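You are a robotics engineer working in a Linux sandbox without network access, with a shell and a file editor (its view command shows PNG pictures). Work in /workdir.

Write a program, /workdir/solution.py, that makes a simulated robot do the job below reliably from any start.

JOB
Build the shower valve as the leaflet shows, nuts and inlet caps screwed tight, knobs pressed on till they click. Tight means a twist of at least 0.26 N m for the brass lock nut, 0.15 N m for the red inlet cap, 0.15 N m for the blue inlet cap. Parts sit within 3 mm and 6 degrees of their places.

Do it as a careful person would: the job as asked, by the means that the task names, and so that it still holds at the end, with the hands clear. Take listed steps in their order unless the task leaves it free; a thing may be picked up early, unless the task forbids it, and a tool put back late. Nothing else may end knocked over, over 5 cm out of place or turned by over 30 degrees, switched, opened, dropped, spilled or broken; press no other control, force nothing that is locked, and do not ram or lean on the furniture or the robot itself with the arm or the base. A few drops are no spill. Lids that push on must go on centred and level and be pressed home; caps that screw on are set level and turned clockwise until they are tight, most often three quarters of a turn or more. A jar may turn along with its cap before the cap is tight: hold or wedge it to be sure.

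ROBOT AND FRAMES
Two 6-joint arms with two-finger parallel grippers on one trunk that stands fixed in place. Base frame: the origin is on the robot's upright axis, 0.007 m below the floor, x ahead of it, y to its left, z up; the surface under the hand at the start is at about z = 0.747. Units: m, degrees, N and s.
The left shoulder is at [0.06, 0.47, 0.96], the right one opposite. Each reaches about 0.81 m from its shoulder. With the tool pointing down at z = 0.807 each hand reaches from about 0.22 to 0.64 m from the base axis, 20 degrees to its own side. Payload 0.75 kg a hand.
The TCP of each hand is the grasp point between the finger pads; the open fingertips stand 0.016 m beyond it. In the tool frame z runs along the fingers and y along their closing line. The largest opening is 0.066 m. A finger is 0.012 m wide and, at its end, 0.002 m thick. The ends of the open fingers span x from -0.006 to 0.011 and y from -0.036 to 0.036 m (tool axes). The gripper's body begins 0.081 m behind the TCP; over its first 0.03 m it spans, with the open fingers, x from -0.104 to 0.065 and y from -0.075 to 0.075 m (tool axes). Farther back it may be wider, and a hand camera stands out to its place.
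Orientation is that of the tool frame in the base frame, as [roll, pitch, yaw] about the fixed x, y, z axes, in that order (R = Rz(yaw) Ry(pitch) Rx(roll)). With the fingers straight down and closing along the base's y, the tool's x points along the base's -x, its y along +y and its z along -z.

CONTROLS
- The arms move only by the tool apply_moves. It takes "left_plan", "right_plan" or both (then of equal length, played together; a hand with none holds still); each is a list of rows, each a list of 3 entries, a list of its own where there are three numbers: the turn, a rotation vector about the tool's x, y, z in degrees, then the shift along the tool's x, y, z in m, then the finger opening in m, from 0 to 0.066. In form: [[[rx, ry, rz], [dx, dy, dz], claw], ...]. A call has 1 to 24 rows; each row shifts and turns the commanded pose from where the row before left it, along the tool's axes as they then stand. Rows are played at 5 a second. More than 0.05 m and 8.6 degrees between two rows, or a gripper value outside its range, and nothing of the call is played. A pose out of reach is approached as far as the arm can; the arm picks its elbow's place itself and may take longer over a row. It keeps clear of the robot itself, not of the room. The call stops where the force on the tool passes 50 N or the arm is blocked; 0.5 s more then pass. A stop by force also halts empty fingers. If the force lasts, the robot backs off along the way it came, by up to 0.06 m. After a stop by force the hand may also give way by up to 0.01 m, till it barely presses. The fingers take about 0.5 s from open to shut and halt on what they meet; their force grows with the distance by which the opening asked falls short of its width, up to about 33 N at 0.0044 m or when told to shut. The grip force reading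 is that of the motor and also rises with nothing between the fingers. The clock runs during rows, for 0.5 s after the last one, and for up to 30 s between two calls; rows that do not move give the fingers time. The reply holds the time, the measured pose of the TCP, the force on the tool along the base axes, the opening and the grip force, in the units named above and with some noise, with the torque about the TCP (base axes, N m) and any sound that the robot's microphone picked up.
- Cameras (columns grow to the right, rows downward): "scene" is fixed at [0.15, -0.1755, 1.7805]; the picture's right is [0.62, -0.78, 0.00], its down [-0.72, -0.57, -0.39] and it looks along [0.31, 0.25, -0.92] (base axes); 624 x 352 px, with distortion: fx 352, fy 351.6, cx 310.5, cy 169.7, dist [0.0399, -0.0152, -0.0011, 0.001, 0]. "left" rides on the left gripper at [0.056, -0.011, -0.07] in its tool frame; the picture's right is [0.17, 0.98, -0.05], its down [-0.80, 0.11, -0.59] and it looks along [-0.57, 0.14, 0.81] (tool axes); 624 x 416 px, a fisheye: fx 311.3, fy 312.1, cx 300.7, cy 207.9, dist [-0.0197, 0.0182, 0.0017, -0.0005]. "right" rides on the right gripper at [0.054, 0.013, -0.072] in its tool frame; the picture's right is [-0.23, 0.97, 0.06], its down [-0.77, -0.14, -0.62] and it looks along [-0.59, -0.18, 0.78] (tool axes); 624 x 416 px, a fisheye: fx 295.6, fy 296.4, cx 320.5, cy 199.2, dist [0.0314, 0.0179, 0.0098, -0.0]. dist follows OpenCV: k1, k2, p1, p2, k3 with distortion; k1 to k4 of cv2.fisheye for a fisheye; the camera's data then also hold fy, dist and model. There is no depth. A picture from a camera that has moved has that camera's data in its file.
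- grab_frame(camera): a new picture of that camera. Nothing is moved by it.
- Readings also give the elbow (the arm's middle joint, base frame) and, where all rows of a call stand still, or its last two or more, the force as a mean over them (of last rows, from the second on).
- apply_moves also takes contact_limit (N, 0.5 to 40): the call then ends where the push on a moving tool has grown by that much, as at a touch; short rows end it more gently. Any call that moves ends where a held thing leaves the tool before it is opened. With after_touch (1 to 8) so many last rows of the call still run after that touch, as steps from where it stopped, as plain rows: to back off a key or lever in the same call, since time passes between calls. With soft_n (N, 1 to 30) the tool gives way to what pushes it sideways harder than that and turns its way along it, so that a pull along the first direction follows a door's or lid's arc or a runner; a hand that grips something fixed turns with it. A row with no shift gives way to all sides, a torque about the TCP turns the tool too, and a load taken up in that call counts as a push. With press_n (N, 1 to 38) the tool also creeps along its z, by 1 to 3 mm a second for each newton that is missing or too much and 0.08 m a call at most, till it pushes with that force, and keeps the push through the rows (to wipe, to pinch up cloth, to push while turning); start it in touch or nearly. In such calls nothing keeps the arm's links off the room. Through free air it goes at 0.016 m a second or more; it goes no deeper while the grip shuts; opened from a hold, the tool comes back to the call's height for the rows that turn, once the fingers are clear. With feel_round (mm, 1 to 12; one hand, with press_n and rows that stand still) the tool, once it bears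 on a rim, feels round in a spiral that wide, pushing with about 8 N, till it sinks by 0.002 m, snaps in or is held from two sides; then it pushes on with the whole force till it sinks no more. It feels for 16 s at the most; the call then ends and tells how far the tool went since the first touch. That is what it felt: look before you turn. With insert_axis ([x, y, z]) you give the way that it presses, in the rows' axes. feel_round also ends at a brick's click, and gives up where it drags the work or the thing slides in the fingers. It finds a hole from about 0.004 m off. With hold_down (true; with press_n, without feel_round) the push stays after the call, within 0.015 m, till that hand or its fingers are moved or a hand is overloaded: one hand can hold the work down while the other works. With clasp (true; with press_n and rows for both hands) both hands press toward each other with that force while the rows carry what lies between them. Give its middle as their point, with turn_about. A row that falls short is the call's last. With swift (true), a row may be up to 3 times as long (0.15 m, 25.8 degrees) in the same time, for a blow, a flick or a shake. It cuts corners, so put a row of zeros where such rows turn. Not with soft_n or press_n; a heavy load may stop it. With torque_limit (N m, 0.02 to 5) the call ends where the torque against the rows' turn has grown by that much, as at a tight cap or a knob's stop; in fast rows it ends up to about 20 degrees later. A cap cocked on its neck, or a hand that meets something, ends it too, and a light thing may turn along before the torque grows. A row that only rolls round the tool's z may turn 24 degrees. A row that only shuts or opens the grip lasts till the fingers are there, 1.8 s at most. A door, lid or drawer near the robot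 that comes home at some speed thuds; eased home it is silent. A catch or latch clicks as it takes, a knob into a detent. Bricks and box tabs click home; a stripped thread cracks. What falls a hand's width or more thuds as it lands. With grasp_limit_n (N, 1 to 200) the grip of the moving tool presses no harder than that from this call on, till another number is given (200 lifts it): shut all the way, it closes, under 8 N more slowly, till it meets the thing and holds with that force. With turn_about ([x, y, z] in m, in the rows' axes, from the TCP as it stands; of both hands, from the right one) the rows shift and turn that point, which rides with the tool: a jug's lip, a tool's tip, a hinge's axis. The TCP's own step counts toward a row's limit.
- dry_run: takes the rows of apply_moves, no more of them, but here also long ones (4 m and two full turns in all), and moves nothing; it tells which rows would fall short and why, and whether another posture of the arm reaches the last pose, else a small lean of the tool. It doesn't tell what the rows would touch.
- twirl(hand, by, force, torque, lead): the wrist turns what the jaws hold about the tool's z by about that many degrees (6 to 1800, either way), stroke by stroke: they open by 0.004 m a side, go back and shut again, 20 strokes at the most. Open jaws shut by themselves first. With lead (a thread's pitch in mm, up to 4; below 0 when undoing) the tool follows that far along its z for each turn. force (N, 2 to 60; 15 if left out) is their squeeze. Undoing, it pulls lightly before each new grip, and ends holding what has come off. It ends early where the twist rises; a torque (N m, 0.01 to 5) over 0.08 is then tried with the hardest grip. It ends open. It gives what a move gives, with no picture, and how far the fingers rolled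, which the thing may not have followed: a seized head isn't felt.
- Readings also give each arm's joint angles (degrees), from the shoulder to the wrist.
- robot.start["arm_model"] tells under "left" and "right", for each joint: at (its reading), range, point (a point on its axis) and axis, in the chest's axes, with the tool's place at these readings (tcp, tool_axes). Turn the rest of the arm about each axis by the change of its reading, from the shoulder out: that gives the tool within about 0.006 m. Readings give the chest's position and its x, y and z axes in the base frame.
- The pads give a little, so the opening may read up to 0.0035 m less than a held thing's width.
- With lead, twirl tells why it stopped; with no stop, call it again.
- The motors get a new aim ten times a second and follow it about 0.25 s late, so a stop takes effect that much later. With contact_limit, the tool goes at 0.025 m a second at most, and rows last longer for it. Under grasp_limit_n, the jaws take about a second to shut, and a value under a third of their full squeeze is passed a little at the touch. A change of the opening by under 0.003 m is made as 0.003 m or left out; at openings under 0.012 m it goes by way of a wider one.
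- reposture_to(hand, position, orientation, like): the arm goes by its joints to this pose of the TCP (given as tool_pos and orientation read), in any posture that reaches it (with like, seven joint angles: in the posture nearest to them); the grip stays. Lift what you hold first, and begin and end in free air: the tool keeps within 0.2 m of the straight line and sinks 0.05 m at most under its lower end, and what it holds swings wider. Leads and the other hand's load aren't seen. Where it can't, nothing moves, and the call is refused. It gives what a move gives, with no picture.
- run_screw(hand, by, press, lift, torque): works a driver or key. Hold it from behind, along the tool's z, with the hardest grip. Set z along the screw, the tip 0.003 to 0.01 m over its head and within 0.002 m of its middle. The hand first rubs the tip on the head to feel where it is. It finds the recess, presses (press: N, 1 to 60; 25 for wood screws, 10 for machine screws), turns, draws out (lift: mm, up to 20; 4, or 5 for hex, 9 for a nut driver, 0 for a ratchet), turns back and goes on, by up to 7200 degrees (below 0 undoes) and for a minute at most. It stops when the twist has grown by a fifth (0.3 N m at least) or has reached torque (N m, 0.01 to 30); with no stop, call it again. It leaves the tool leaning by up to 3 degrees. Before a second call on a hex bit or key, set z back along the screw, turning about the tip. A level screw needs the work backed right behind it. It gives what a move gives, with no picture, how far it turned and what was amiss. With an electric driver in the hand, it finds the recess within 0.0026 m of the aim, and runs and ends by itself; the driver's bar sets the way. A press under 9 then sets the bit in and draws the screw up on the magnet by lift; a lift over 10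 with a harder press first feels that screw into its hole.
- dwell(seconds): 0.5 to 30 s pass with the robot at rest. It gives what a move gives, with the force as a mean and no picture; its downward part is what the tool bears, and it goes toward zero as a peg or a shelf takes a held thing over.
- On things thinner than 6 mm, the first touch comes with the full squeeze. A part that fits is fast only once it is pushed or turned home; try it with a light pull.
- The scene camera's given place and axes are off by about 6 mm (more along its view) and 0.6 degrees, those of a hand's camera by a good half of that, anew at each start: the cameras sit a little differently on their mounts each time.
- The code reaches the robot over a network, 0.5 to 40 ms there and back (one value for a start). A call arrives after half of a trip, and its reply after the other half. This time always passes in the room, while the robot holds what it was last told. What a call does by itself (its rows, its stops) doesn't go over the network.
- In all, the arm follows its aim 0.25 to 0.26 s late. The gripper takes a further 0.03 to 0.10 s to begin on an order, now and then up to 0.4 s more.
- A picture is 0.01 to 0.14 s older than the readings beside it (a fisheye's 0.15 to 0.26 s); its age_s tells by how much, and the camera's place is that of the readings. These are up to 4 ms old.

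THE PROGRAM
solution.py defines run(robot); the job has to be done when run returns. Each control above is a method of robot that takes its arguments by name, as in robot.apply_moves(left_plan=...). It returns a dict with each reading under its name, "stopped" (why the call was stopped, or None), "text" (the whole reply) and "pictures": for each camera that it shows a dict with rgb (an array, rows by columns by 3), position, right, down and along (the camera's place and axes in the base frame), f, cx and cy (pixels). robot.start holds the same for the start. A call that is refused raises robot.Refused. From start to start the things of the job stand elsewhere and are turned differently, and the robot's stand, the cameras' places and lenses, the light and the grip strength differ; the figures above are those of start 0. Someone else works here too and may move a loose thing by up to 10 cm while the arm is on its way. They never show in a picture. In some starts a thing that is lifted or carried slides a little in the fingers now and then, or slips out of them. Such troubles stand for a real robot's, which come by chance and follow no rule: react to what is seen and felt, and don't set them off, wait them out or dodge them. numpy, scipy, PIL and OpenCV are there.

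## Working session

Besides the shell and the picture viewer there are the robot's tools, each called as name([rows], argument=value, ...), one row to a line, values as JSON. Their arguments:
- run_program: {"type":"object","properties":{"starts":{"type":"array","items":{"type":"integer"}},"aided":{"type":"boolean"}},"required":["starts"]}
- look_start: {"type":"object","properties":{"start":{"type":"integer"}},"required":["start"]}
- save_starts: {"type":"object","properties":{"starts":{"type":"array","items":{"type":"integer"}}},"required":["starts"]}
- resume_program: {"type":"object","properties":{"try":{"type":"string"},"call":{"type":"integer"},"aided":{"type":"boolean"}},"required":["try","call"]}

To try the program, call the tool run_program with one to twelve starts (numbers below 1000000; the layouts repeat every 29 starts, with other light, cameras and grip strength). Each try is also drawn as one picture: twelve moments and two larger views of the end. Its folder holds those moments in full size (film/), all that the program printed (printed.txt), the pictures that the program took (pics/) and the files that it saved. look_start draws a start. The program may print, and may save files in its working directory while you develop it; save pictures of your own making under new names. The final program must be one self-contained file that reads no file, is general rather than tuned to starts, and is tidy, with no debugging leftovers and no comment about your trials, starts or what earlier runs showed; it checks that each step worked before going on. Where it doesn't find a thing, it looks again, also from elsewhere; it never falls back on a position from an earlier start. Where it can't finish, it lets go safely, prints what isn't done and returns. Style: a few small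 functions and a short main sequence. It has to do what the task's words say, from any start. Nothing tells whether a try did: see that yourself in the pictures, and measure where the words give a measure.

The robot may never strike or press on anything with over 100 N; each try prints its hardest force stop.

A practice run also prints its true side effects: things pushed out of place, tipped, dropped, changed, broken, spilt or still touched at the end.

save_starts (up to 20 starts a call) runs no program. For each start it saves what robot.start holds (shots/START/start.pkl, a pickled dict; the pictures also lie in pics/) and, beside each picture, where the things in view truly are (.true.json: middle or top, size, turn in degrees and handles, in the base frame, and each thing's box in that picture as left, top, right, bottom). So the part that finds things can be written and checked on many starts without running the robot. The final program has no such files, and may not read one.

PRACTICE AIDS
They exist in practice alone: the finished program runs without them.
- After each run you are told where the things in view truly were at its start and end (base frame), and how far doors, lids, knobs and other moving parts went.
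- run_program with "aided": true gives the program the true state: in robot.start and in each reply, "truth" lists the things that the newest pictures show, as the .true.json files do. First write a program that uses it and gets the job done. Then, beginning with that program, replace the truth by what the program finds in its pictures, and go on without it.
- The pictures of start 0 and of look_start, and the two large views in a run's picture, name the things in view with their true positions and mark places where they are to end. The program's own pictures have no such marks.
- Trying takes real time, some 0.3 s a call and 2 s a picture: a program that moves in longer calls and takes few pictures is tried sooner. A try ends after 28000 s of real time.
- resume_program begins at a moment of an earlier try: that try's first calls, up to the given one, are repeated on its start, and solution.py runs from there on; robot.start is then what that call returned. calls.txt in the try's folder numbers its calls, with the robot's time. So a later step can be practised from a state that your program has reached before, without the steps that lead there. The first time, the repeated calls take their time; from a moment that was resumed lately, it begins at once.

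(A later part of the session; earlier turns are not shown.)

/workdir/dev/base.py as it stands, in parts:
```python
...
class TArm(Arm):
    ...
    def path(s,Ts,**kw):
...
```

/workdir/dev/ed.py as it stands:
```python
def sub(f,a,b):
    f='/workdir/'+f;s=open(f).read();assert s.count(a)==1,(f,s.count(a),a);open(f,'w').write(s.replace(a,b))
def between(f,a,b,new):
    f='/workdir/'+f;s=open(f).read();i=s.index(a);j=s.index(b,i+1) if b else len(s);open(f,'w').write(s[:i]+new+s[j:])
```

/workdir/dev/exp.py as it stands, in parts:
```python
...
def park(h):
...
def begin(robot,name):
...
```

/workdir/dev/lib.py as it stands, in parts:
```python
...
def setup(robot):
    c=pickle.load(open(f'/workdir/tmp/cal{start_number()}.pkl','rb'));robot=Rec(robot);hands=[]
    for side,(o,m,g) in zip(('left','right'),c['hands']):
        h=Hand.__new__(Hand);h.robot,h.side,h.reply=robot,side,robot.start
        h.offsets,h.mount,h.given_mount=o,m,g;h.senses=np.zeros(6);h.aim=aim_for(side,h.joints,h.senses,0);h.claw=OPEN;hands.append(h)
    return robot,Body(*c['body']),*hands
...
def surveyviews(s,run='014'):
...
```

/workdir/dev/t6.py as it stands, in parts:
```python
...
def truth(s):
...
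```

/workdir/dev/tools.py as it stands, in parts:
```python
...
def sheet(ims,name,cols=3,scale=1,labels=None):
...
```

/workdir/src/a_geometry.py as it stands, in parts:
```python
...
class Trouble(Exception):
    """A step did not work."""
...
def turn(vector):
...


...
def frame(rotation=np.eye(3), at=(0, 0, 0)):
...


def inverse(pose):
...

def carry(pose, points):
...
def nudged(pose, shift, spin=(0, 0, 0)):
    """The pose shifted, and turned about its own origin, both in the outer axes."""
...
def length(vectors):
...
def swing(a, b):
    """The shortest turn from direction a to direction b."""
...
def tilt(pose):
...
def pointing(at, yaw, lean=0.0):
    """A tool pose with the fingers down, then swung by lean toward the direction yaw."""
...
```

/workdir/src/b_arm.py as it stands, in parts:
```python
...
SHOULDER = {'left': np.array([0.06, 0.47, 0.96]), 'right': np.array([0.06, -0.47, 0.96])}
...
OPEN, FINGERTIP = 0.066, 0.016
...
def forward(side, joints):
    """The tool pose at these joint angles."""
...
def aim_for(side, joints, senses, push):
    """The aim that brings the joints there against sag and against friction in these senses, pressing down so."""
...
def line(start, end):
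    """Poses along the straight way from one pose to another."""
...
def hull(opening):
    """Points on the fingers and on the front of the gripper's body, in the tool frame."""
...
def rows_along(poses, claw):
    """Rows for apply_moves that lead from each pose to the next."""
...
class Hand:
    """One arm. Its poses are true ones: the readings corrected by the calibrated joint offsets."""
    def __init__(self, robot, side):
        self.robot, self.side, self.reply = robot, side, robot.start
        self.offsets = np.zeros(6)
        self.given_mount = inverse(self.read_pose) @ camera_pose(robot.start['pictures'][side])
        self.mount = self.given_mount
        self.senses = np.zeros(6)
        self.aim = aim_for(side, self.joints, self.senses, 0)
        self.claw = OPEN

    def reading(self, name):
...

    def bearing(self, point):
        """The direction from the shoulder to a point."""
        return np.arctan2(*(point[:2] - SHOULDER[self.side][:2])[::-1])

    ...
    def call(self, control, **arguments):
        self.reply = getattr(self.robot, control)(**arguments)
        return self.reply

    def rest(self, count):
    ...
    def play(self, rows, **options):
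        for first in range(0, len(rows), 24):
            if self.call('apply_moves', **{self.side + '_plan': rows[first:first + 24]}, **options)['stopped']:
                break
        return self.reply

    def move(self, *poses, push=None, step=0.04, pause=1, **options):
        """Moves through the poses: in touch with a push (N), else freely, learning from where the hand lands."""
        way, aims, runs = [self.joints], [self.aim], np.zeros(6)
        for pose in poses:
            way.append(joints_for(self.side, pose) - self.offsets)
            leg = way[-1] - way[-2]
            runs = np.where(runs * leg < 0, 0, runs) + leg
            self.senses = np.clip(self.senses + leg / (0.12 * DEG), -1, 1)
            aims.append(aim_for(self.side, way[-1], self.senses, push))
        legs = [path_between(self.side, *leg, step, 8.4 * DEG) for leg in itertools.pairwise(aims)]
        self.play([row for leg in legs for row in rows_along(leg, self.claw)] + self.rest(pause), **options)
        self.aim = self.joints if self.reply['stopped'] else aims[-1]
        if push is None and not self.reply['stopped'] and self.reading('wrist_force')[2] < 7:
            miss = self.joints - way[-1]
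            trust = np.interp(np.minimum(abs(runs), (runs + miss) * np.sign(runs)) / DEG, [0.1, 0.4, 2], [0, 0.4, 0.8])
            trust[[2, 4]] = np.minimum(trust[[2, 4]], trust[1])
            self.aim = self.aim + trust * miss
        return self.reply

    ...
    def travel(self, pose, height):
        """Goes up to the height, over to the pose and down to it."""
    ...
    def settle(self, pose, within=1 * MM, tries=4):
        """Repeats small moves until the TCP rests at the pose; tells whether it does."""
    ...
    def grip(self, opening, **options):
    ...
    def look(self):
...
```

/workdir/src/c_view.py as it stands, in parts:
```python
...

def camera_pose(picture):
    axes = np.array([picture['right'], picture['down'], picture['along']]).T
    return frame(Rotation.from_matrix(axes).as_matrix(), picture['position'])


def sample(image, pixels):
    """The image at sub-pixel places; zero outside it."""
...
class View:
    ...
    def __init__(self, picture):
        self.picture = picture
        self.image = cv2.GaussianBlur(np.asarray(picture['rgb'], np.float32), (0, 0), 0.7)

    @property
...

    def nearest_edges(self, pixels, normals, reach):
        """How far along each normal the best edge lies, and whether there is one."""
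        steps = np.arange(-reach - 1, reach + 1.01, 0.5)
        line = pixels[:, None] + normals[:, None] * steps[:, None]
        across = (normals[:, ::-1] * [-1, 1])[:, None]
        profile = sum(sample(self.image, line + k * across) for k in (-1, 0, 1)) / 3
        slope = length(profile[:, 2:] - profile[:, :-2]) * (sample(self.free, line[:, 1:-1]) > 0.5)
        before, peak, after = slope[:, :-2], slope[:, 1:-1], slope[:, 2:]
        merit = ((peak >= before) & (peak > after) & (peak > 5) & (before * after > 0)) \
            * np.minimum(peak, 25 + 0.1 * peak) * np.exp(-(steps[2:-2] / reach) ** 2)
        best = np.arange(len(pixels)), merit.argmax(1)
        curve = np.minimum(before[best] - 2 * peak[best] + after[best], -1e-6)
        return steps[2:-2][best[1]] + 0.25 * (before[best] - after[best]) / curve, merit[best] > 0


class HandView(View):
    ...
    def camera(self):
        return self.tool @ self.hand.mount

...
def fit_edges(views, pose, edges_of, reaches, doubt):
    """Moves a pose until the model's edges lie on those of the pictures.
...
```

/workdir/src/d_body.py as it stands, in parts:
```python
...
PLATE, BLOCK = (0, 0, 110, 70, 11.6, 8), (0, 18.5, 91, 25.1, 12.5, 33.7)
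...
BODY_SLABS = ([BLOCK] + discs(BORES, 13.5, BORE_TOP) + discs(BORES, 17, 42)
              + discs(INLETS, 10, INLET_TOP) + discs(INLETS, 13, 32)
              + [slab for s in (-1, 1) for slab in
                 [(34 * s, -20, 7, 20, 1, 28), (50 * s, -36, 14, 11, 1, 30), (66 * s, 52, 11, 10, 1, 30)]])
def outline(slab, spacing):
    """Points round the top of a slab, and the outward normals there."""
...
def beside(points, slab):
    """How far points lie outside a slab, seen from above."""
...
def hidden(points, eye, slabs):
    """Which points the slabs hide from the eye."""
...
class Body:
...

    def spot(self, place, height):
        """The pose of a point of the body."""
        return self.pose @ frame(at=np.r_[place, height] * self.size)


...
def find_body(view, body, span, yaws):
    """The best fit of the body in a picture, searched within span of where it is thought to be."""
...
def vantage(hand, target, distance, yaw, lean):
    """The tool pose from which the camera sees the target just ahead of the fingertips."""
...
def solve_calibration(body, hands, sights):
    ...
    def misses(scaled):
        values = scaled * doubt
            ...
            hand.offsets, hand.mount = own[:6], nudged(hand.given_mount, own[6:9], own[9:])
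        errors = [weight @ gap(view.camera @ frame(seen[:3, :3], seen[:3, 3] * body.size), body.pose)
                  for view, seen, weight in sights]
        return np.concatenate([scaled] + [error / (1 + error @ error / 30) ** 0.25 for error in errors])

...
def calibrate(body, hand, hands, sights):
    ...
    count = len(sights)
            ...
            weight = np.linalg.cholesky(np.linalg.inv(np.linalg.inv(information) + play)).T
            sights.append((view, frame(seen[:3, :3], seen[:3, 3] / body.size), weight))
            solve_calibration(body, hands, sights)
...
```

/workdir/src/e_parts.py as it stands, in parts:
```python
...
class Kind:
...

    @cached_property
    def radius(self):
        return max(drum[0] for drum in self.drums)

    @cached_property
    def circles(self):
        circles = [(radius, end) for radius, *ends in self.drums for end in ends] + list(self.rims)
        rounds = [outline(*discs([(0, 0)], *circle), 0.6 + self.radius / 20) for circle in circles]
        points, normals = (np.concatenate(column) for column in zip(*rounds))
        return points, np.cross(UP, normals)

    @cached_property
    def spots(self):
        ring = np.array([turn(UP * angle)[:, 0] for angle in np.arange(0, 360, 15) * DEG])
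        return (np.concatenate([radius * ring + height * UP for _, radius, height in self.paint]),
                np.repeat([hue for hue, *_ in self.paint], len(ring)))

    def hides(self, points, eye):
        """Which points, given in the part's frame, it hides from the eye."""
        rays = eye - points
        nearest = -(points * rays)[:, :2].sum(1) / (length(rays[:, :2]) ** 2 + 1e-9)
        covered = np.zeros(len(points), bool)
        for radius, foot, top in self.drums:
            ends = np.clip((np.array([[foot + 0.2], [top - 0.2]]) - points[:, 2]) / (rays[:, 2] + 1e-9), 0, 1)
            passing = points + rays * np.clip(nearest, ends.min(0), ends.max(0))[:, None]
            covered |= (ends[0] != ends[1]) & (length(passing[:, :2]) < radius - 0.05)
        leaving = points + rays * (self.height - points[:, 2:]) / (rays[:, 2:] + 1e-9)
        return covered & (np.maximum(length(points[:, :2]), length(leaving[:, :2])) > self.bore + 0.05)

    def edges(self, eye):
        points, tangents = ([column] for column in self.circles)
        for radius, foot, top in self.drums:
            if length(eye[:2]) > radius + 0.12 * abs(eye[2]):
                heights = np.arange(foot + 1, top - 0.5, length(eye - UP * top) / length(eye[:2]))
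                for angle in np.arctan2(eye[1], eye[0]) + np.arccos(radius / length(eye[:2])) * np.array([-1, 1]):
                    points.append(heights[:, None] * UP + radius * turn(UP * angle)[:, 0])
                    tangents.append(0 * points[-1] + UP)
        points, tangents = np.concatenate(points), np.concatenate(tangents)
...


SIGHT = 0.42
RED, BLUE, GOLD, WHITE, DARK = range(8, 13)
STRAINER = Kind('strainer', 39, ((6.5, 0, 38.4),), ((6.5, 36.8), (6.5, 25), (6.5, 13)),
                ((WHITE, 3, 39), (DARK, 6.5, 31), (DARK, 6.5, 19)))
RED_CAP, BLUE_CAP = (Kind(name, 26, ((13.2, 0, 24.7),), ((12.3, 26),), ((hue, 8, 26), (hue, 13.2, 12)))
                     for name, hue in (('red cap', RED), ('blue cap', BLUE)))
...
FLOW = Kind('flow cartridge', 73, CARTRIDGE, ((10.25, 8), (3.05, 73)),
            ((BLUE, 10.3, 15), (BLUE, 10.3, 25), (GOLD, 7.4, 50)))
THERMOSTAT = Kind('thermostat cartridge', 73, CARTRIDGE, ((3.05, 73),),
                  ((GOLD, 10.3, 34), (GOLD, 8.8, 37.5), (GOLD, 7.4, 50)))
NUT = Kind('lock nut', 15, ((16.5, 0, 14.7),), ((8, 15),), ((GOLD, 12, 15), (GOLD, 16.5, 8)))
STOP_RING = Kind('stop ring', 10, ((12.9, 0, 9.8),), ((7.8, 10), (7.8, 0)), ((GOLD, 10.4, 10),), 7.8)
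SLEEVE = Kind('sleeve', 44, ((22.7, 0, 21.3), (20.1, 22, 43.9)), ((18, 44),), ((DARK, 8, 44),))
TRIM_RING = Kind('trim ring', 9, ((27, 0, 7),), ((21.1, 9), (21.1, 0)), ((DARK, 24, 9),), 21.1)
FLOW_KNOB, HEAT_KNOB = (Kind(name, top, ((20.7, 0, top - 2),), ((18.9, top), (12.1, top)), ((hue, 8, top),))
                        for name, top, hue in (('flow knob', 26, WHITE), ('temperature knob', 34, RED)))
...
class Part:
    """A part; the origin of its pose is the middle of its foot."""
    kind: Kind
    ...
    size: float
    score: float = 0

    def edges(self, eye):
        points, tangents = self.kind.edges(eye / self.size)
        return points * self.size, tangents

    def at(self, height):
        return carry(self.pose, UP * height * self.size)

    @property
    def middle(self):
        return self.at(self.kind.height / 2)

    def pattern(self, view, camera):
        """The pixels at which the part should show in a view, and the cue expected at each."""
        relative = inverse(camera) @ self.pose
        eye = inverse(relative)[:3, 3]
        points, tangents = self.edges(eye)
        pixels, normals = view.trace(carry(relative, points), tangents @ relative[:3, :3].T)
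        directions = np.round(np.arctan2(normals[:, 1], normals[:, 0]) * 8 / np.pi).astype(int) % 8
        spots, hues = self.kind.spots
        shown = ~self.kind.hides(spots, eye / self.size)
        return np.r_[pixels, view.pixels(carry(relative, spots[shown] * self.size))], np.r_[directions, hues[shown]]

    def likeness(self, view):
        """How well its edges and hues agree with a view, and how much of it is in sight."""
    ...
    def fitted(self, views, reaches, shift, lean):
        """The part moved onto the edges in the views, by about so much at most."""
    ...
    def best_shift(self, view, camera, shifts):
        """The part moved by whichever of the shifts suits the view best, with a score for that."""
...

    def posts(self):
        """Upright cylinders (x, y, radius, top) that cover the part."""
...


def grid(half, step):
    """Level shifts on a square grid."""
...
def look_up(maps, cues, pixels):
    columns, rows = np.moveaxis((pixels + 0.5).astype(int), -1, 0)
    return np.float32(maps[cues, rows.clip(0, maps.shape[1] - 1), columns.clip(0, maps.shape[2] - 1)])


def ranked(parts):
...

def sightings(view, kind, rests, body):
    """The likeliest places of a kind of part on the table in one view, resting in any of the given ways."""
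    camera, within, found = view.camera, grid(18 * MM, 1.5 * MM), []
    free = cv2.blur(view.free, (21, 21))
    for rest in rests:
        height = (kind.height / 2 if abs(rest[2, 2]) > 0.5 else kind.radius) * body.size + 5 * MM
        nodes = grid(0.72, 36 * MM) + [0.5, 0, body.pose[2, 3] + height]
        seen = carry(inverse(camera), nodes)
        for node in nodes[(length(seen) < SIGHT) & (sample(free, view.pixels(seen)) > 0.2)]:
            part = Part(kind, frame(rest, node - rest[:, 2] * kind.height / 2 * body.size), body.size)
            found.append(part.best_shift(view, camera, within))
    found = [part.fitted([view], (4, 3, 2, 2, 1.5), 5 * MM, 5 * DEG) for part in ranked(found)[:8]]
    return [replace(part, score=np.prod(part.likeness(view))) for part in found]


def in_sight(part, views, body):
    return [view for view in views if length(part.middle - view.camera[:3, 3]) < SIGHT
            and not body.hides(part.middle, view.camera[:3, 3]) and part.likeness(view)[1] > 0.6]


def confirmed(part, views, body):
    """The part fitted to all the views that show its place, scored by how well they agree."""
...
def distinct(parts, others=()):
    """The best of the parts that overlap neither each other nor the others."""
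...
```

```bash
cd /workdir && python - <<'E'
import sys;sys.path.insert(0,'dev')
from ed import *
f='src/b_arm.py'
sub(f,"""        self.play([row for leg in legs for row in rows_along(leg, self.claw)] + self.rest(pause), **options)
        self.aim = self.joints if self.reply['stopped'] else aims[-1]
""","""        self.aim = aims[-1]
        self.play([row for leg in legs for row in rows_along(leg, self.claw)] + self.rest(pause), **options)
""")
sub(f,"""['stopped']:
                break
""","""['stopped']:
                self.senses = np.zeros(6)
                self.aim = aim_for(self.side, self.joints, self.senses, 0)
                break
""")
E
cat > solution.py <<'E'
import sys
sys.path.insert(0,'/workdir/dev')
from exp import *
def run(robot):
    B,L,R=begin(robot,'h');R.call('dwell',seconds=0.5);h=R
    for k,place in zip((FLOW_KNOB,HEAT_KNOB,FLOW_KNOB),BORES):
        at=B.body.spot(place,80.7+k.height)[:3,3];t=pointing(at,h.bearing(at),35*DEG)@frame(at=[-0.008,0,-0.016])
        h.travel(nudged(t,UP*0.02),B.table+0.17);h.grip(0);h.settle(nudged(t,UP*0.003));out=[]
        for F in range(0,45,4):
            h.move(t,push=F,step=0.006,pause=3);out.append('%d:%.0f/%.1f'%(F,h.reading('wrist_force')[2],gap(h.pose,t)[2]/MM))
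            if 'heard' in h.reply['text']: print({a:b for a,b in R.reply.items() if not a.startswith(('left','right','chest','text'))})
        print(' '.join(out),gap(h.pose,t)[:2]/MM)
    park(h)
E
```

```text
(no output)
```

resume_program(try="027_start0", call=952)

```text
start 0: the program ran to its end; ended at 1612 s after 57 calls; force stops 1, the hardest at 50 N; side effects: none; picture: runs/028_start0/film.png
truly, at the start (base frame, m): shower valve body middle [0.425, 0.056, 0.775], turned -16.0 degrees; flow cartridge middle [0.682, 0.405, 0.784], turned -157.0 degrees; chrome sleeve middle [0.416, -0.236, 0.778], turned 49.0 degrees; trim ring middle [0.357, -0.177, 0.76], turned -148.0 degrees; thermostat cartridge middle [0.635, 0.36, 0.792], turned -172.0 degrees; chrome sleeve middle [0.642, -0.321, 0.769], turned 0.0 degrees; trim ring middle [0.314, -0.253, 0.76], turned -167.0 degrees; flow cartridge middle [0.657, 0.249, 0.784], turned -14.0 degrees; chrome sleeve middle [0.49, -0.384, 0.778], turned 104.0 degrees; trim ring middle [0.3, -0.323, 0.76], turned -73.0 degrees; temperature stop ring middle [0.417, 0.398, 0.761], turned -18.0 degrees; inlet strainer middle [0.465, 0.261, 0.775], turned 91.0 degrees; inlet strainer middle [0.486, 0.364, 0.775], turned 51.0 degrees; brass lock nut middle [0.441, 0.307, 0.763], turned 52.0 degrees; flow knob middle [0.47, -0.185, 0.769], turned 83.0 degrees; brass lock nut middle [0.4, 0.243, 0.763], turned -112.0 degrees
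truly, at the end (base frame, m): shower valve body middle [0.426, 0.058, 0.775], turned -16.0 degrees; flow cartridge middle [0.369, 0.094, 0.802], turned 159.0 degrees; chrome sleeve middle [0.493, 0.058, 0.803], turned -14.0 degrees; trim ring middle [0.37, 0.095, 0.806], turned -41.0 degrees; thermostat cartridge middle [0.431, 0.075, 0.802], turned 150.0 degrees; chrome sleeve middle [0.369, 0.094, 0.803], turned 50.0 degrees; trim ring middle [0.431, 0.075, 0.806], turned -76.0 degrees; flow cartridge middle [0.493, 0.057, 0.802], turned -36.0 degrees; chrome sleeve middle [0.431, 0.075, 0.803], turned 127.0 degrees; trim ring middle [0.304, -0.32, 0.76], turned -74.0 degrees; temperature stop ring middle [0.431, 0.075, 0.814], turned -53.0 degrees; inlet strainer middle [0.384, 0.033, 0.78], turned 44.0 degrees; brass lock nut middle [0.369, 0.094, 0.801], turned 127.0 degrees; flow knob middle [0.369, 0.094, 0.839], turned 71.0 degrees; temperature knob middle [0.431, 0.075, 0.842], turned -57.0 degrees; flow knob middle [0.493, 0.057, 0.839], turned 137.0 degrees
   # 14 heard: snap
{'stopped': None, 'time': 1542.4, 'heard': 'snap', 'pictures': {}}
0:2/2.3 4:5/1.0 8:8/0.8 12:12/0.8 16:16/0.7 20:19/0.2 24:26/-0.5 28:29/-0.5 32:31/-0.6 36:34/-0.5 40:36/-0.5 44:43/-0.6 [-0.2  -3.21]
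   # 20 stopped in row 1 (right hand): the force on the tool passed its limit at 50 N (the readings are from after the stop)*
   # 35 heard: snap
{'stopped': None, 'time': 1574.7, 'heard': 'snap', 'stops so far': '1, the hardest at 50 N', 'pictures': {}}
0:0/1.1 4:3/1.1 8:8/1.4 12:13/-0.5 16:16/-0.7 20:16/-7.4 24:15/-7.4 28:18/-7.1 32:25/-9.8 36:32/-10.4 40:34/-11.3 44:36/-20.4 [-26.13  -2.5 ]
0:0/3.4 4:2/0.4 8:4/0.5 12:7/0.5 16:13/0.5 20:20/0.6 24:21/0.6 28:26/0.6 32:29/0.6 36:32/0.6 40:37/0.3 44:36/0.4 [ 0.34 -3.98]
```

```bash
cd /workdir && python - <<'E'
import sys;sys.path.insert(0,'dev')
from ed import *
f='src/c_view.py'
sub(f,"""        self.image = cv2.GaussianBlur(np.asarray(picture['rgb'], np.float32), (0, 0), 0.7)
""","""
    @cached_property
    def image(self):
        return cv2.GaussianBlur(np.asarray(self.picture['rgb'], np.float32), (0, 0), 0.7)
""")
between(f,"    @cached_property\n    def cues","    def nearest_edges",'''    @cached_property
    def cues(self):
        """Maps from 0 to 100: edges across each of eight directions, then each of the hues."""
        dx, dy = (cv2.Sobel(np.sqrt(self.image + 10), -1, *order, scale=0.125) for order in ((1, 0), (0, 1)))
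        slopes = [length(dx * np.cos(angle) + dy * np.sin(angle)) for angle in np.float32(np.arange(8) * np.pi / 8)]
        maps = [1 - 0.1 / (np.maximum(slopes[k] - slopes[k - 4], 0) ** 2 + 0.1) for k in range(8)]
        red, green, blue = np.moveaxis(self.image, -1, 0)
        hues = [((red - green - np.maximum(green - blue, 0)) / (red + 20), 0.15, 0.35),
                ((blue - red) / (blue + 20), 0.15, 0.33),
                ((np.minimum(red, 1.4 * green) - blue) / (red + 10), 0.35, 0.65),
                (np.minimum(red, blue), 110, 200), (-np.maximum(red, blue), -110, -55)]
        maps += [np.clip((value - low) / (high - low), 0, 1) for value, low, high in hues]
        return np.array([np.int8(100 * cue * self.free) for cue in maps])

    @cached_property
    def loose_cues(self):
        """The cues with some leeway in place, and edges only as far as they stand out."""
        maps = self.cues.copy()
        for edges in maps[:8]:
            wide = cv2.GaussianBlur(cv2.dilate(np.float32(edges), np.ones((2, 2))), (0, 0), 0.8)
            edges[:] = wide - 0.8 * cv2.blur(wide, (17, 17))
        return maps

    def blank(self, points):
        """Takes what lies within these points of the room out of the picture."""
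        pixels = self.pixels(carry(inverse(self.camera), points))
        cv2.fillConvexPoly(self.free, cv2.convexHull(np.int32(pixels.round())), 0)

    def plain_round(self, points):
        """How far round each point of the room the picture shows neither an edge nor white paper."""
        busy = (cv2.blur(np.float32(self.cues[:8].max(0)), (3, 3)) > 25) | (self.free < 0.5)
        busy |= self.image.min(2) > np.maximum(170, 0.85 * self.image.max(2))
        seen = carry(inverse(self.camera), points)
        room = sample(cv2.distanceTransform(np.uint8(~busy), cv2.DIST_L2, 3), self.pixels(seen))
        return room * length(seen) / self.picture['f'] * (length(seen) < SIGHT)

''')
sub(f,"def camera_pose(picture):","SIGHT = 0.42\nRED, BLUE, GOLD, WHITE, DARK = range(8, 13)\n\n\ndef camera_pose(picture):")
f='src/e_parts.py'
sub(f,"SIGHT = 0.42\nRED, BLUE, GOLD, WHITE, DARK = range(8, 13)\n","")
sub(f,"return np.float32(maps[cues, rows.clip(0, maps.shape[1] - 1), columns.clip(0, maps.shape[2] - 1)])","return maps[cues, rows.clip(0, maps.shape[1] - 1), columns.clip(0, maps.shape[2] - 1)] / np.float32(100)")
sub(f,'''    """A part; the origin of its pose is the middle of its foot."""''','''    """A part; the origin of its pose is the middle of its foot. Its host is the body, if that may hide some of it."""''')
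sub(f,"""    score: float = 0

    def edges(self, eye):
        points, tangents = self.kind.edges(eye / self.size)
        return points * self.size, tangents
""","""    score: float = 0
    host: Body = None

    def exposed(self, points, eye):
        if not self.host:
            return np.ones(len(points), bool)
        return ~self.host.hides(carry(self.pose, points * self.size), carry(self.pose, eye))

    def edges(self, eye):
        points, tangents = self.kind.edges(eye / self.size)
        shown = self.exposed(points, eye)
        return points[shown] * self.size, tangents[shown]
""")
sub(f,"shown = ~self.kind.hides(spots, eye / self.size)","shown = ~self.kind.hides(spots, eye / self.size) & self.exposed(spots, eye)")
sub(f,"""    def pattern(self""","""    @property
    def skin(self):
        return carry(self.pose, self.kind.circles[0][::3] * self.size)

    def resting(self, rest, ground):
        \"\"\"The part turned as given, with its middle over a point of the ground that it rests on.\"\"\"
        half, upright = self.kind.height / 2 * self.size, abs(rest[2, 2])
        middle = ground + UP * (half * upright + self.kind.radius * self.size * np.sqrt(max(0, 1 - upright ** 2)))
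        return replace(self, pose=frame(rest, middle - half * rest[:, 2]))

    def pattern(self""")
between(f,"def sightings(","def in_sight(",'''def sightings(view, kind, rests, body):
    """The likeliest places of a kind of part on the table in one view, resting in any of the given ways."""
    camera, within, part = view.camera, grid(18 * MM, 1.5 * MM), Part(kind, frame(), body.size)
    nodes = grid(0.72, 36 * MM) + [0.5, 0, body.pose[2, 3] + 5 * MM]
    seen = carry(inverse(camera), nodes + UP * 15 * MM)
    nodes = nodes[(length(seen) < SIGHT) & (sample(cv2.blur(view.free, (21, 21)), view.pixels(seen)) > 0.2)]
    found = [part.resting(rest, node).best_shift(view, camera, within) for rest in rests for node in nodes]
    found = [part.fitted([view], (4, 3, 2, 2, 1.5), 5 * MM, 5 * DEG) for part in ranked(found)[:8 + len(rests) // 2]]
    return [replace(part, score=np.prod(part.likeness(view))) for part in found]


''')
sub(f,"not body.hides(part.middle, view.camera[:3, 3])","not body.hides([part.middle], view.camera[:3, 3])[0]")
f='src/d_body.py'
between(f,"    def hides(self, point","    def spot(",'''    def hides(self, points, eye):
        return hidden(*(carry(inverse(self.pose), some) / self.size for some in (points, eye)), self.slabs)

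''')
sub(f,"sights.append((view, frame(","sights.append((hand, view.joints, frame(")
sub(f,"""        errors = [weight @ gap(view.camera @ frame(seen[:3, :3], seen[:3, 3] * body.size), body.pose)
                  for view, seen, weight in sights]""","""        errors = [weight @ gap(hand.camera_at(joints) @ frame(seen[:3, :3], seen[:3, 3] * body.size), body.pose)
                  for hand, joints, seen, weight in sights]""")
sub('src/c_view.py',"        return self.tool @ self.hand.mount","        return self.hand.camera_at(self.joints)")
f='src/b_arm.py'
sub(f,"    def bearing(","""    def camera_at(self, joints):
        return forward(self.side, joints + self.offsets) @ self.mount

    def bearing(""")
sub(f,"        self.claw = OPEN\n","        self.claw, self.sounds = OPEN, ''\n")
sub(f,"(**arguments)\n        return","(**arguments)\n        self.sounds += str(self.reply.get('heard', ''))\n        return")
sub('dev/lib.py',"h.claw=OPEN;","h.claw=OPEN;h.sounds='';")
E
cat > src/f_bench.py <<'E'
# ---------------------------------------------------------------- the bench

KIT = {'left': {STRAINER: 2, RED_CAP: 1, BLUE_CAP: 1, FLOW: 2, THERMOSTAT: 1, NUT: 3, STOP_RING: 1},
       'right': {SLEEVE: 3, TRIM_RING: 3, FLOW_KNOB: 2, HEAT_KNOB: 1}}
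STANDING = [np.eye(3)]
PROPPED = [turn(UP * yaw * DEG) @ turn(Y * 17 * DEG) for yaw in range(0, 360, 45)]
FALLEN = [turn(UP * yaw * DEG) @ turn(Y * np.pi / 2) for yaw in range(0, 360, 12)] + [turn(Y * np.pi)]


class Bench:
    """The hands, the body and what is known of the parts and of the free places on the table."""

    def __init__(self, robot):
        self.hands = [Hand(robot, side) for side in SHOULDER]
        self.hand, self.body = self.hands[1], None
        self.loose, self.mounted, self.mistaken = [], [], []
        self.places = grid(0.6, 0.015) + [0.5, 0, 0]
        self.plain = np.zeros(len(self.places))

    @property
    def table(self):
        return self.body.pose[2, 3]

    @property
    def roof(self):
        """A height above everything that stands on the table."""
        return self.table + max(85, *(slab[5] for slab in self.body.slabs)) * self.body.size + 20 * MM

    def clearance(self, points, *ignored):
        """How far the points stay from the body and the parts, when they come down from above."""
        points = points[points[:, 2] < self.roof]
        local = carry(inverse(self.body.pose), points) / self.body.size
        gaps = [np.maximum(beside(local, slab), local[:, 2] - slab[5]) * self.body.size
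                for slab in BODY_SLABS + [PLATE]]
        posts = np.array([post for part in self.loose + self.mounted if part not in ignored for post in part.posts])
        if len(posts):
            gaps += list(np.maximum(length(points[:, :2] - posts[:, None, :2]) - posts[:, 2:3],
                                    points[:, 2] - posts[:, 3:]))
        return np.min(gaps, initial=0.1)

    def park(self):
        self.hand.travel(pointing([0.3, 0.9 * SHOULDER[self.hand.side][1], 1.0], 0), 0.95)

    def use(self, hand):
        """Makes this the working hand, with the other one out of its way."""
        if hand is not self.hand:
            self.park()
        self.hand = hand

    def nearest_hand(self, point):
        return min(self.hands, key=lambda hand: length(point - SHOULDER[hand.side]) - 0.12 * (hand is self.hand))

    def go(self, pose, load=np.zeros((0, 3))):
        """Takes the hand, with the points of its load, over everything else to the pose."""
        points = np.r_[hull(OPEN), load]
        self.hand.travel(pose, self.roof - min((points @ end[2, :3]).min() for end in (self.hand.pose, pose)))

    def look_at(self, point, distance, yaw=0, lean=0):
        """A picture of a point from above everything else."""
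        hand = self.hand
        poses = [vantage(hand, point, distance, hand.bearing(point) + share * yaw * DEG, more * DEG)
                 for share in (1, 0.5, 0) for more in sorted(range(-30, 55, 5), key=lambda more: abs(more - lean))]
        poses = [nudged(pose, UP * max(0, self.roof - carry(pose, hull(OPEN))[:, 2].min())) for pose in poses]
        self.go(next(filter(hand.reaches, poses), hand.pose))
        if hand.claw not in (0, OPEN):
            hand.grip(OPEN)
        return hand.look()

    def lookout(self, tool, point, load=np.zeros((0, 3))):
        """The lowest free pose above a tool pose, and one beside it from which the camera faces the point."""
        points, camera = np.r_[hull(OPEN), load], tool @ self.hand.mount
        ray = camera[:3, :3] @ [0, -0.3, 1]
        for rise in np.arange(0.02, 0.2, 0.01):
            way = point - camera[:3, 3] - UP * rise
            aside = way - ray * way[2] / min(ray[2], -0.3)
            above, aside = nudged(tool, UP * rise), aside * [1, 1, 0]
            poses = [above] + list(itertools.takewhile(self.hand.reaches, line(above, nudged(above, aside))))
            if min(self.clearance(carry(pose, np.r_[points, hull(0)])) for pose in poses) > 13 * MM:
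                break
        return above, poses[-1]

    def refit_body(self, view):
        """Corrects the body's pose by a view; tells whether the body is about where it was."""
        doubt = [2 * MM] * 3 + [0.1 * DEG] * 2 + [1 * DEG]
        level = frame(turn(swing(self.body.pose[:3, 2], UP)) @ self.body.pose[:3, :3], self.body.pose[:3, 3])
        pose, share, _ = max((fit_edges([view], level, self.body.edges, reaches, doubt) for reaches in
                              ((5, 4, 3, 2, 1.5), (16, 12, 9, 7, 5, 4, 3, 2, 1.5))), key=lambda fit: fit[1])
        if share > 0.45:
            self.body.pose = pose
        return share > 0.45

    def seek_body(self):
        """Finds the body anew, wherever it was moved to."""
        for yaw, lean in ((0, 10), (30, 20), (-30, 20)):
            view = self.look_at(self.body.pose[:3, 3], 0.36, yaw, lean)
            pose, share, _ = find_body(view, self.body, 0.15, np.arange(0, 360, 6) * DEG)
            if share > 0.5:
                self.body.pose = pose
                return
        raise Trouble('the valve body is not found')

    def scan(self, points, yaw=0):
        """Pictures of these points of the table."""
        views = [self.look_at(np.r_[point[:2], self.table], 0.28, yaw) for point in points]
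        for view in views:
            self.plain = np.maximum(self.plain, view.plain_round(self.places + UP * self.table))
        return views

    def scan_side(self, yaw=0):
        """Pictures of the working hand's side of the table."""
        x, side = self.body.pose[0, 3], np.sign(SHOULDER[self.hand.side][1])
        return self.scan([(max(x + ahead, 0.24), side * aside) for ahead, aside in (
            (0.16, 0.04), (0.17, 0.23), (0.17, 0.43), (0.02, 0.42), (0.02, 0.21), (-0.13, 0.16), (-0.13, 0.38))], yaw)

    def spot_parts(self, views, wanted, rests):
        """Notes the best sightings of the wanted kinds, up to the wanted number of each."""
        found = []
        for kind in wanted:
            others = self.loose + self.mounted + [part for part in self.mistaken if part.kind == kind]
            guesses = [part for view in views for part in sightings(view, kind, rests, self.body) if part.score > 0.45]
            found += distinct([confirmed(part, views, self.body) for part in distinct(guesses, others)[:10]], others)
        found = distinct([part for part in found if part.score > 0.5])
        self.loose += [part for kind, count in wanted.items() for part in [p for p in found if p.kind == kind][:count]]

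    def examine(self, part):
        """The part as it shows from near by, in whichever way it rests there."""
        self.use(self.nearest_hand(part.middle))
        views = [self.look_at(part.middle, 0.2)]
        best = best_rest(part, views, STANDING + PROPPED, self.body)
        if best.score < 0.72 or tilt(part.pose) > 30 * DEG or tilt(best.pose) > 5 * DEG:
            views += [self.look_at(part.middle, 0.22, yaw, 25) for yaw in (60, -60)]
            best = best_rest(part, views, STANDING + PROPPED + FALLEN, self.body)
        return best

    def searches(self, kind, near):
        """Looks farther and farther for a kind of part, pausing after each round."""
        yield
        if near is not None:
            self.use(self.nearest_hand(near))
            heading = turn(UP * self.hand.bearing(near))
            views = self.scan(near + np.array([(-0.12, 0, 0), (-0.02, 0.08, 0), (-0.02, -0.08, 0)]) @ heading.T)
            for rests in (STANDING, FALLEN):
                yield self.spot_parts(views, {kind: 2}, rests)
        for yaw, hand in itertools.product((25, -35), sorted(self.hands, key=lambda hand: kind not in KIT[hand.side])):
            self.use(hand)
            views = self.scan_side(yaw)
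            for rests in (STANDING, FALLEN):
                yield self.spot_parts(views, {kind: 2}, rests)


def best_rest(part, views, rests, body):
    """The best fit to the views of a part that rests near its place in any of the given ways."""
    ground = np.r_[part.middle[:2], body.pose[2, 3] + 5 * MM]
    guesses = [part] + [part.resting(rest, ground) for rest in rests]
    guesses = [guess.best_shift(views[0], views[0].camera, grid(20 * MM, 1 * MM)) for guess in guesses]
    fits = []
    for guess in guesses[:2] + ranked(guesses[2:])[:len(rests) // 3]:
        fit = replace(guess, host=body).fitted(views, (8, 6, 4, 3, 2, 2), 6 * MM, 8 * DEG)
        scores = [fit.fitted([view], (3, 2, 1.5), 1 * MM, 1 * DEG).likeness(view)[0] for view in views]
        fits.append(replace(fit, score=np.mean(scores) - 0.03 * (tilt(fit.pose) > 5 * DEG)))
    return ranked(fits)[0]


E
python - <<'E'
import sys;sys.path.insert(0,'/workdir/dev')
from ed import *
sub('src/e_parts.py',"    def posts(self):","    @cached_property\n    def posts(self):")
E
cat > dev/t23.py <<'E'
from lib import *
from t6 import truth
ims=[]
for s in map(int,sys.argv[1:]):
    body,V=surveyviews(s);B=Bench.__new__(Bench);B.body=body;B.loose,B.mounted,B.mistaken=[],[],[];B.places=grid(0.6,0.015)+[0.5,0,0];t=time.time()
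    for side in KIT: B.spot_parts([v for v in V if v.hand.side==side],KIT[side],STANDING)
    B.plain=np.max([v.plain_round(B.places+UP*B.table) for v in V],0)
    pickle.dump(([(p.kind.name,p.pose,p.score) for p in B.loose],B.plain),open(f'/workdir/tmp/det{s}.pkl','wb'))
    T=truth(s);miss=[t['name'] for t in T if 'body' not in t['name'] and not any(p.kind.name in t['name'] and length(p.middle-t['centre'])<0.013 for p in B.loose)]
    print(s,round(time.time()-t),len(B.loose),'missed',miss,[(p.kind.name,round(float(p.score),2)) for p in B.loose if p.score<0.63])
    im=np.zeros((260,480,3),np.uint8);f=lambda p:(int(240-p[1]*400),int(340-p[0]*400))
    for p,r in zip(B.places,B.plain):
        if r>0.028: cv2.circle(im,f(p),2,(0,200,0),-1)
    for p in B.loose: cv2.circle(im,f(p.middle),int(p.kind.radius*0.4),(255,255,0))
    cv2.polylines(im,[np.array([f(p) for p in carry(body.pose,outline(PLATE,5)[0]*body.size)])],True,(255,255,255))
    for sh in SHOULDER.values(): cv2.circle(im,f(sh),int(0.68*400),(255,0,0))
    ims.append(im)
sheet(ims,'a'+sys.argv[1],cols=3)
E
cd dev; python t23.py 0 1 3 5 7 & python t23.py 8 14 20 22 23; wait; python -c "
import cv2,numpy as np;cv2.imwrite('../tmp/a.png',np.vstack([cv2.imread('../tmp/a0.png'),cv2.imread('../tmp/a8.png')]))"
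```

```text
Traceback (most recent call last):
  File "/workdir/dev/t23.py", line 6, in <module>
    for side in KIT: B.spot_parts([v for v in V if v.hand.side==side],KIT[side],STANDING)
                     ~~~~~~~~~~~~^^^^^^^^^^^^^^^^^^^^^^^^^^^^^^^^^^^^^^^^^^^^^^^^^^^^^^^^
  File "/workdir/src/f_bench.py", line 120, in spot_parts
    guesses = [part for view in views for part in sightings(view, kind, rests, self.body) if part.score > 0.45]
                                                  ~~~~~~~~~^^^^^^^^^^^^^^^^^^^^^^^^^^^^^^
  File "/workdir/src/e_parts.py", line 179, in sightings
    camera, within, part = view.camera, grid(18 * MM, 1.5 * MM), Part(kind, frame(), body.size)
                           ^^^^^^^^^^^
  File "/workdir/src/c_view.py", line 123, in camera
    return self.hand.camera_at(self.joints)
           ^^^^^^^^^^^^^^^^^^^
AttributeError: 'Fake' object has no attribute 'camera_at'
Traceback (most recent call last):
  File "/workdir/dev/t23.py", line 6, in <module>
    for side in KIT: B.spot_parts([v for v in V if v.hand.side==side],KIT[side],STANDING)
                     ~~~~~~~~~~~~^^^^^^^^^^^^^^^^^^^^^^^^^^^^^^^^^^^^^^^^^^^^^^^^^^^^^^^^
  File "/workdir/src/f_bench.py", line 120, in spot_parts
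    guesses = [part for view in views for part in sightings(view, kind, rests, self.body) if part.score > 0.45]
                                                  ~~~~~~~~~^^^^^^^^^^^^^^^^^^^^^^^^^^^^^^
  File "/workdir/src/e_parts.py", line 179, in sightings
    camera, within, part = view.camera, grid(18 * MM, 1.5 * MM), Part(kind, frame(), body.size)
                           ^^^^^^^^^^^
  File "/workdir/src/c_view.py", line 123, in camera
    return self.hand.camera_at(self.joints)
           ^^^^^^^^^^^^^^^^^^^
AttributeError: 'Fake' object has no attribute 'camera_at'
[ WARN:0@0.007] global loadsave.cpp:275 findDecoder imread_('../tmp/a0.png'): can't open/read file: check file path/integrity
[ WARN:0@0.007] global loadsave.cpp:275 findDecoder imread_('../tmp/a8.png'): can't open/read file: check file path/integrity
Traceback (most recent call last):
  File "<string>", line 2, in <module>
    import cv2,numpy as np;cv2.imwrite('../tmp/a.png',np.vstack([cv2.imread('../tmp/a0.png'),cv2.imread('../tmp/a8.png')]))
                           ~~~~~~~~~~~^^^^^^^^^^^^^^^^^^^^^^^^^^^^^^^^^^^^^^^^^^^^^^^^^^^^^^^^^^^^^^^^^^^^^^^^^^^^^^^^^^^^^
cv2.error: OpenCV(4.12.0) :-1: error: (-5:Bad argument) in function 'imwrite'
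> Overload resolution failed:
>  - img data type = object is not supported
>  - Expected Ptr<cv::UMat> for argument 'img'
```

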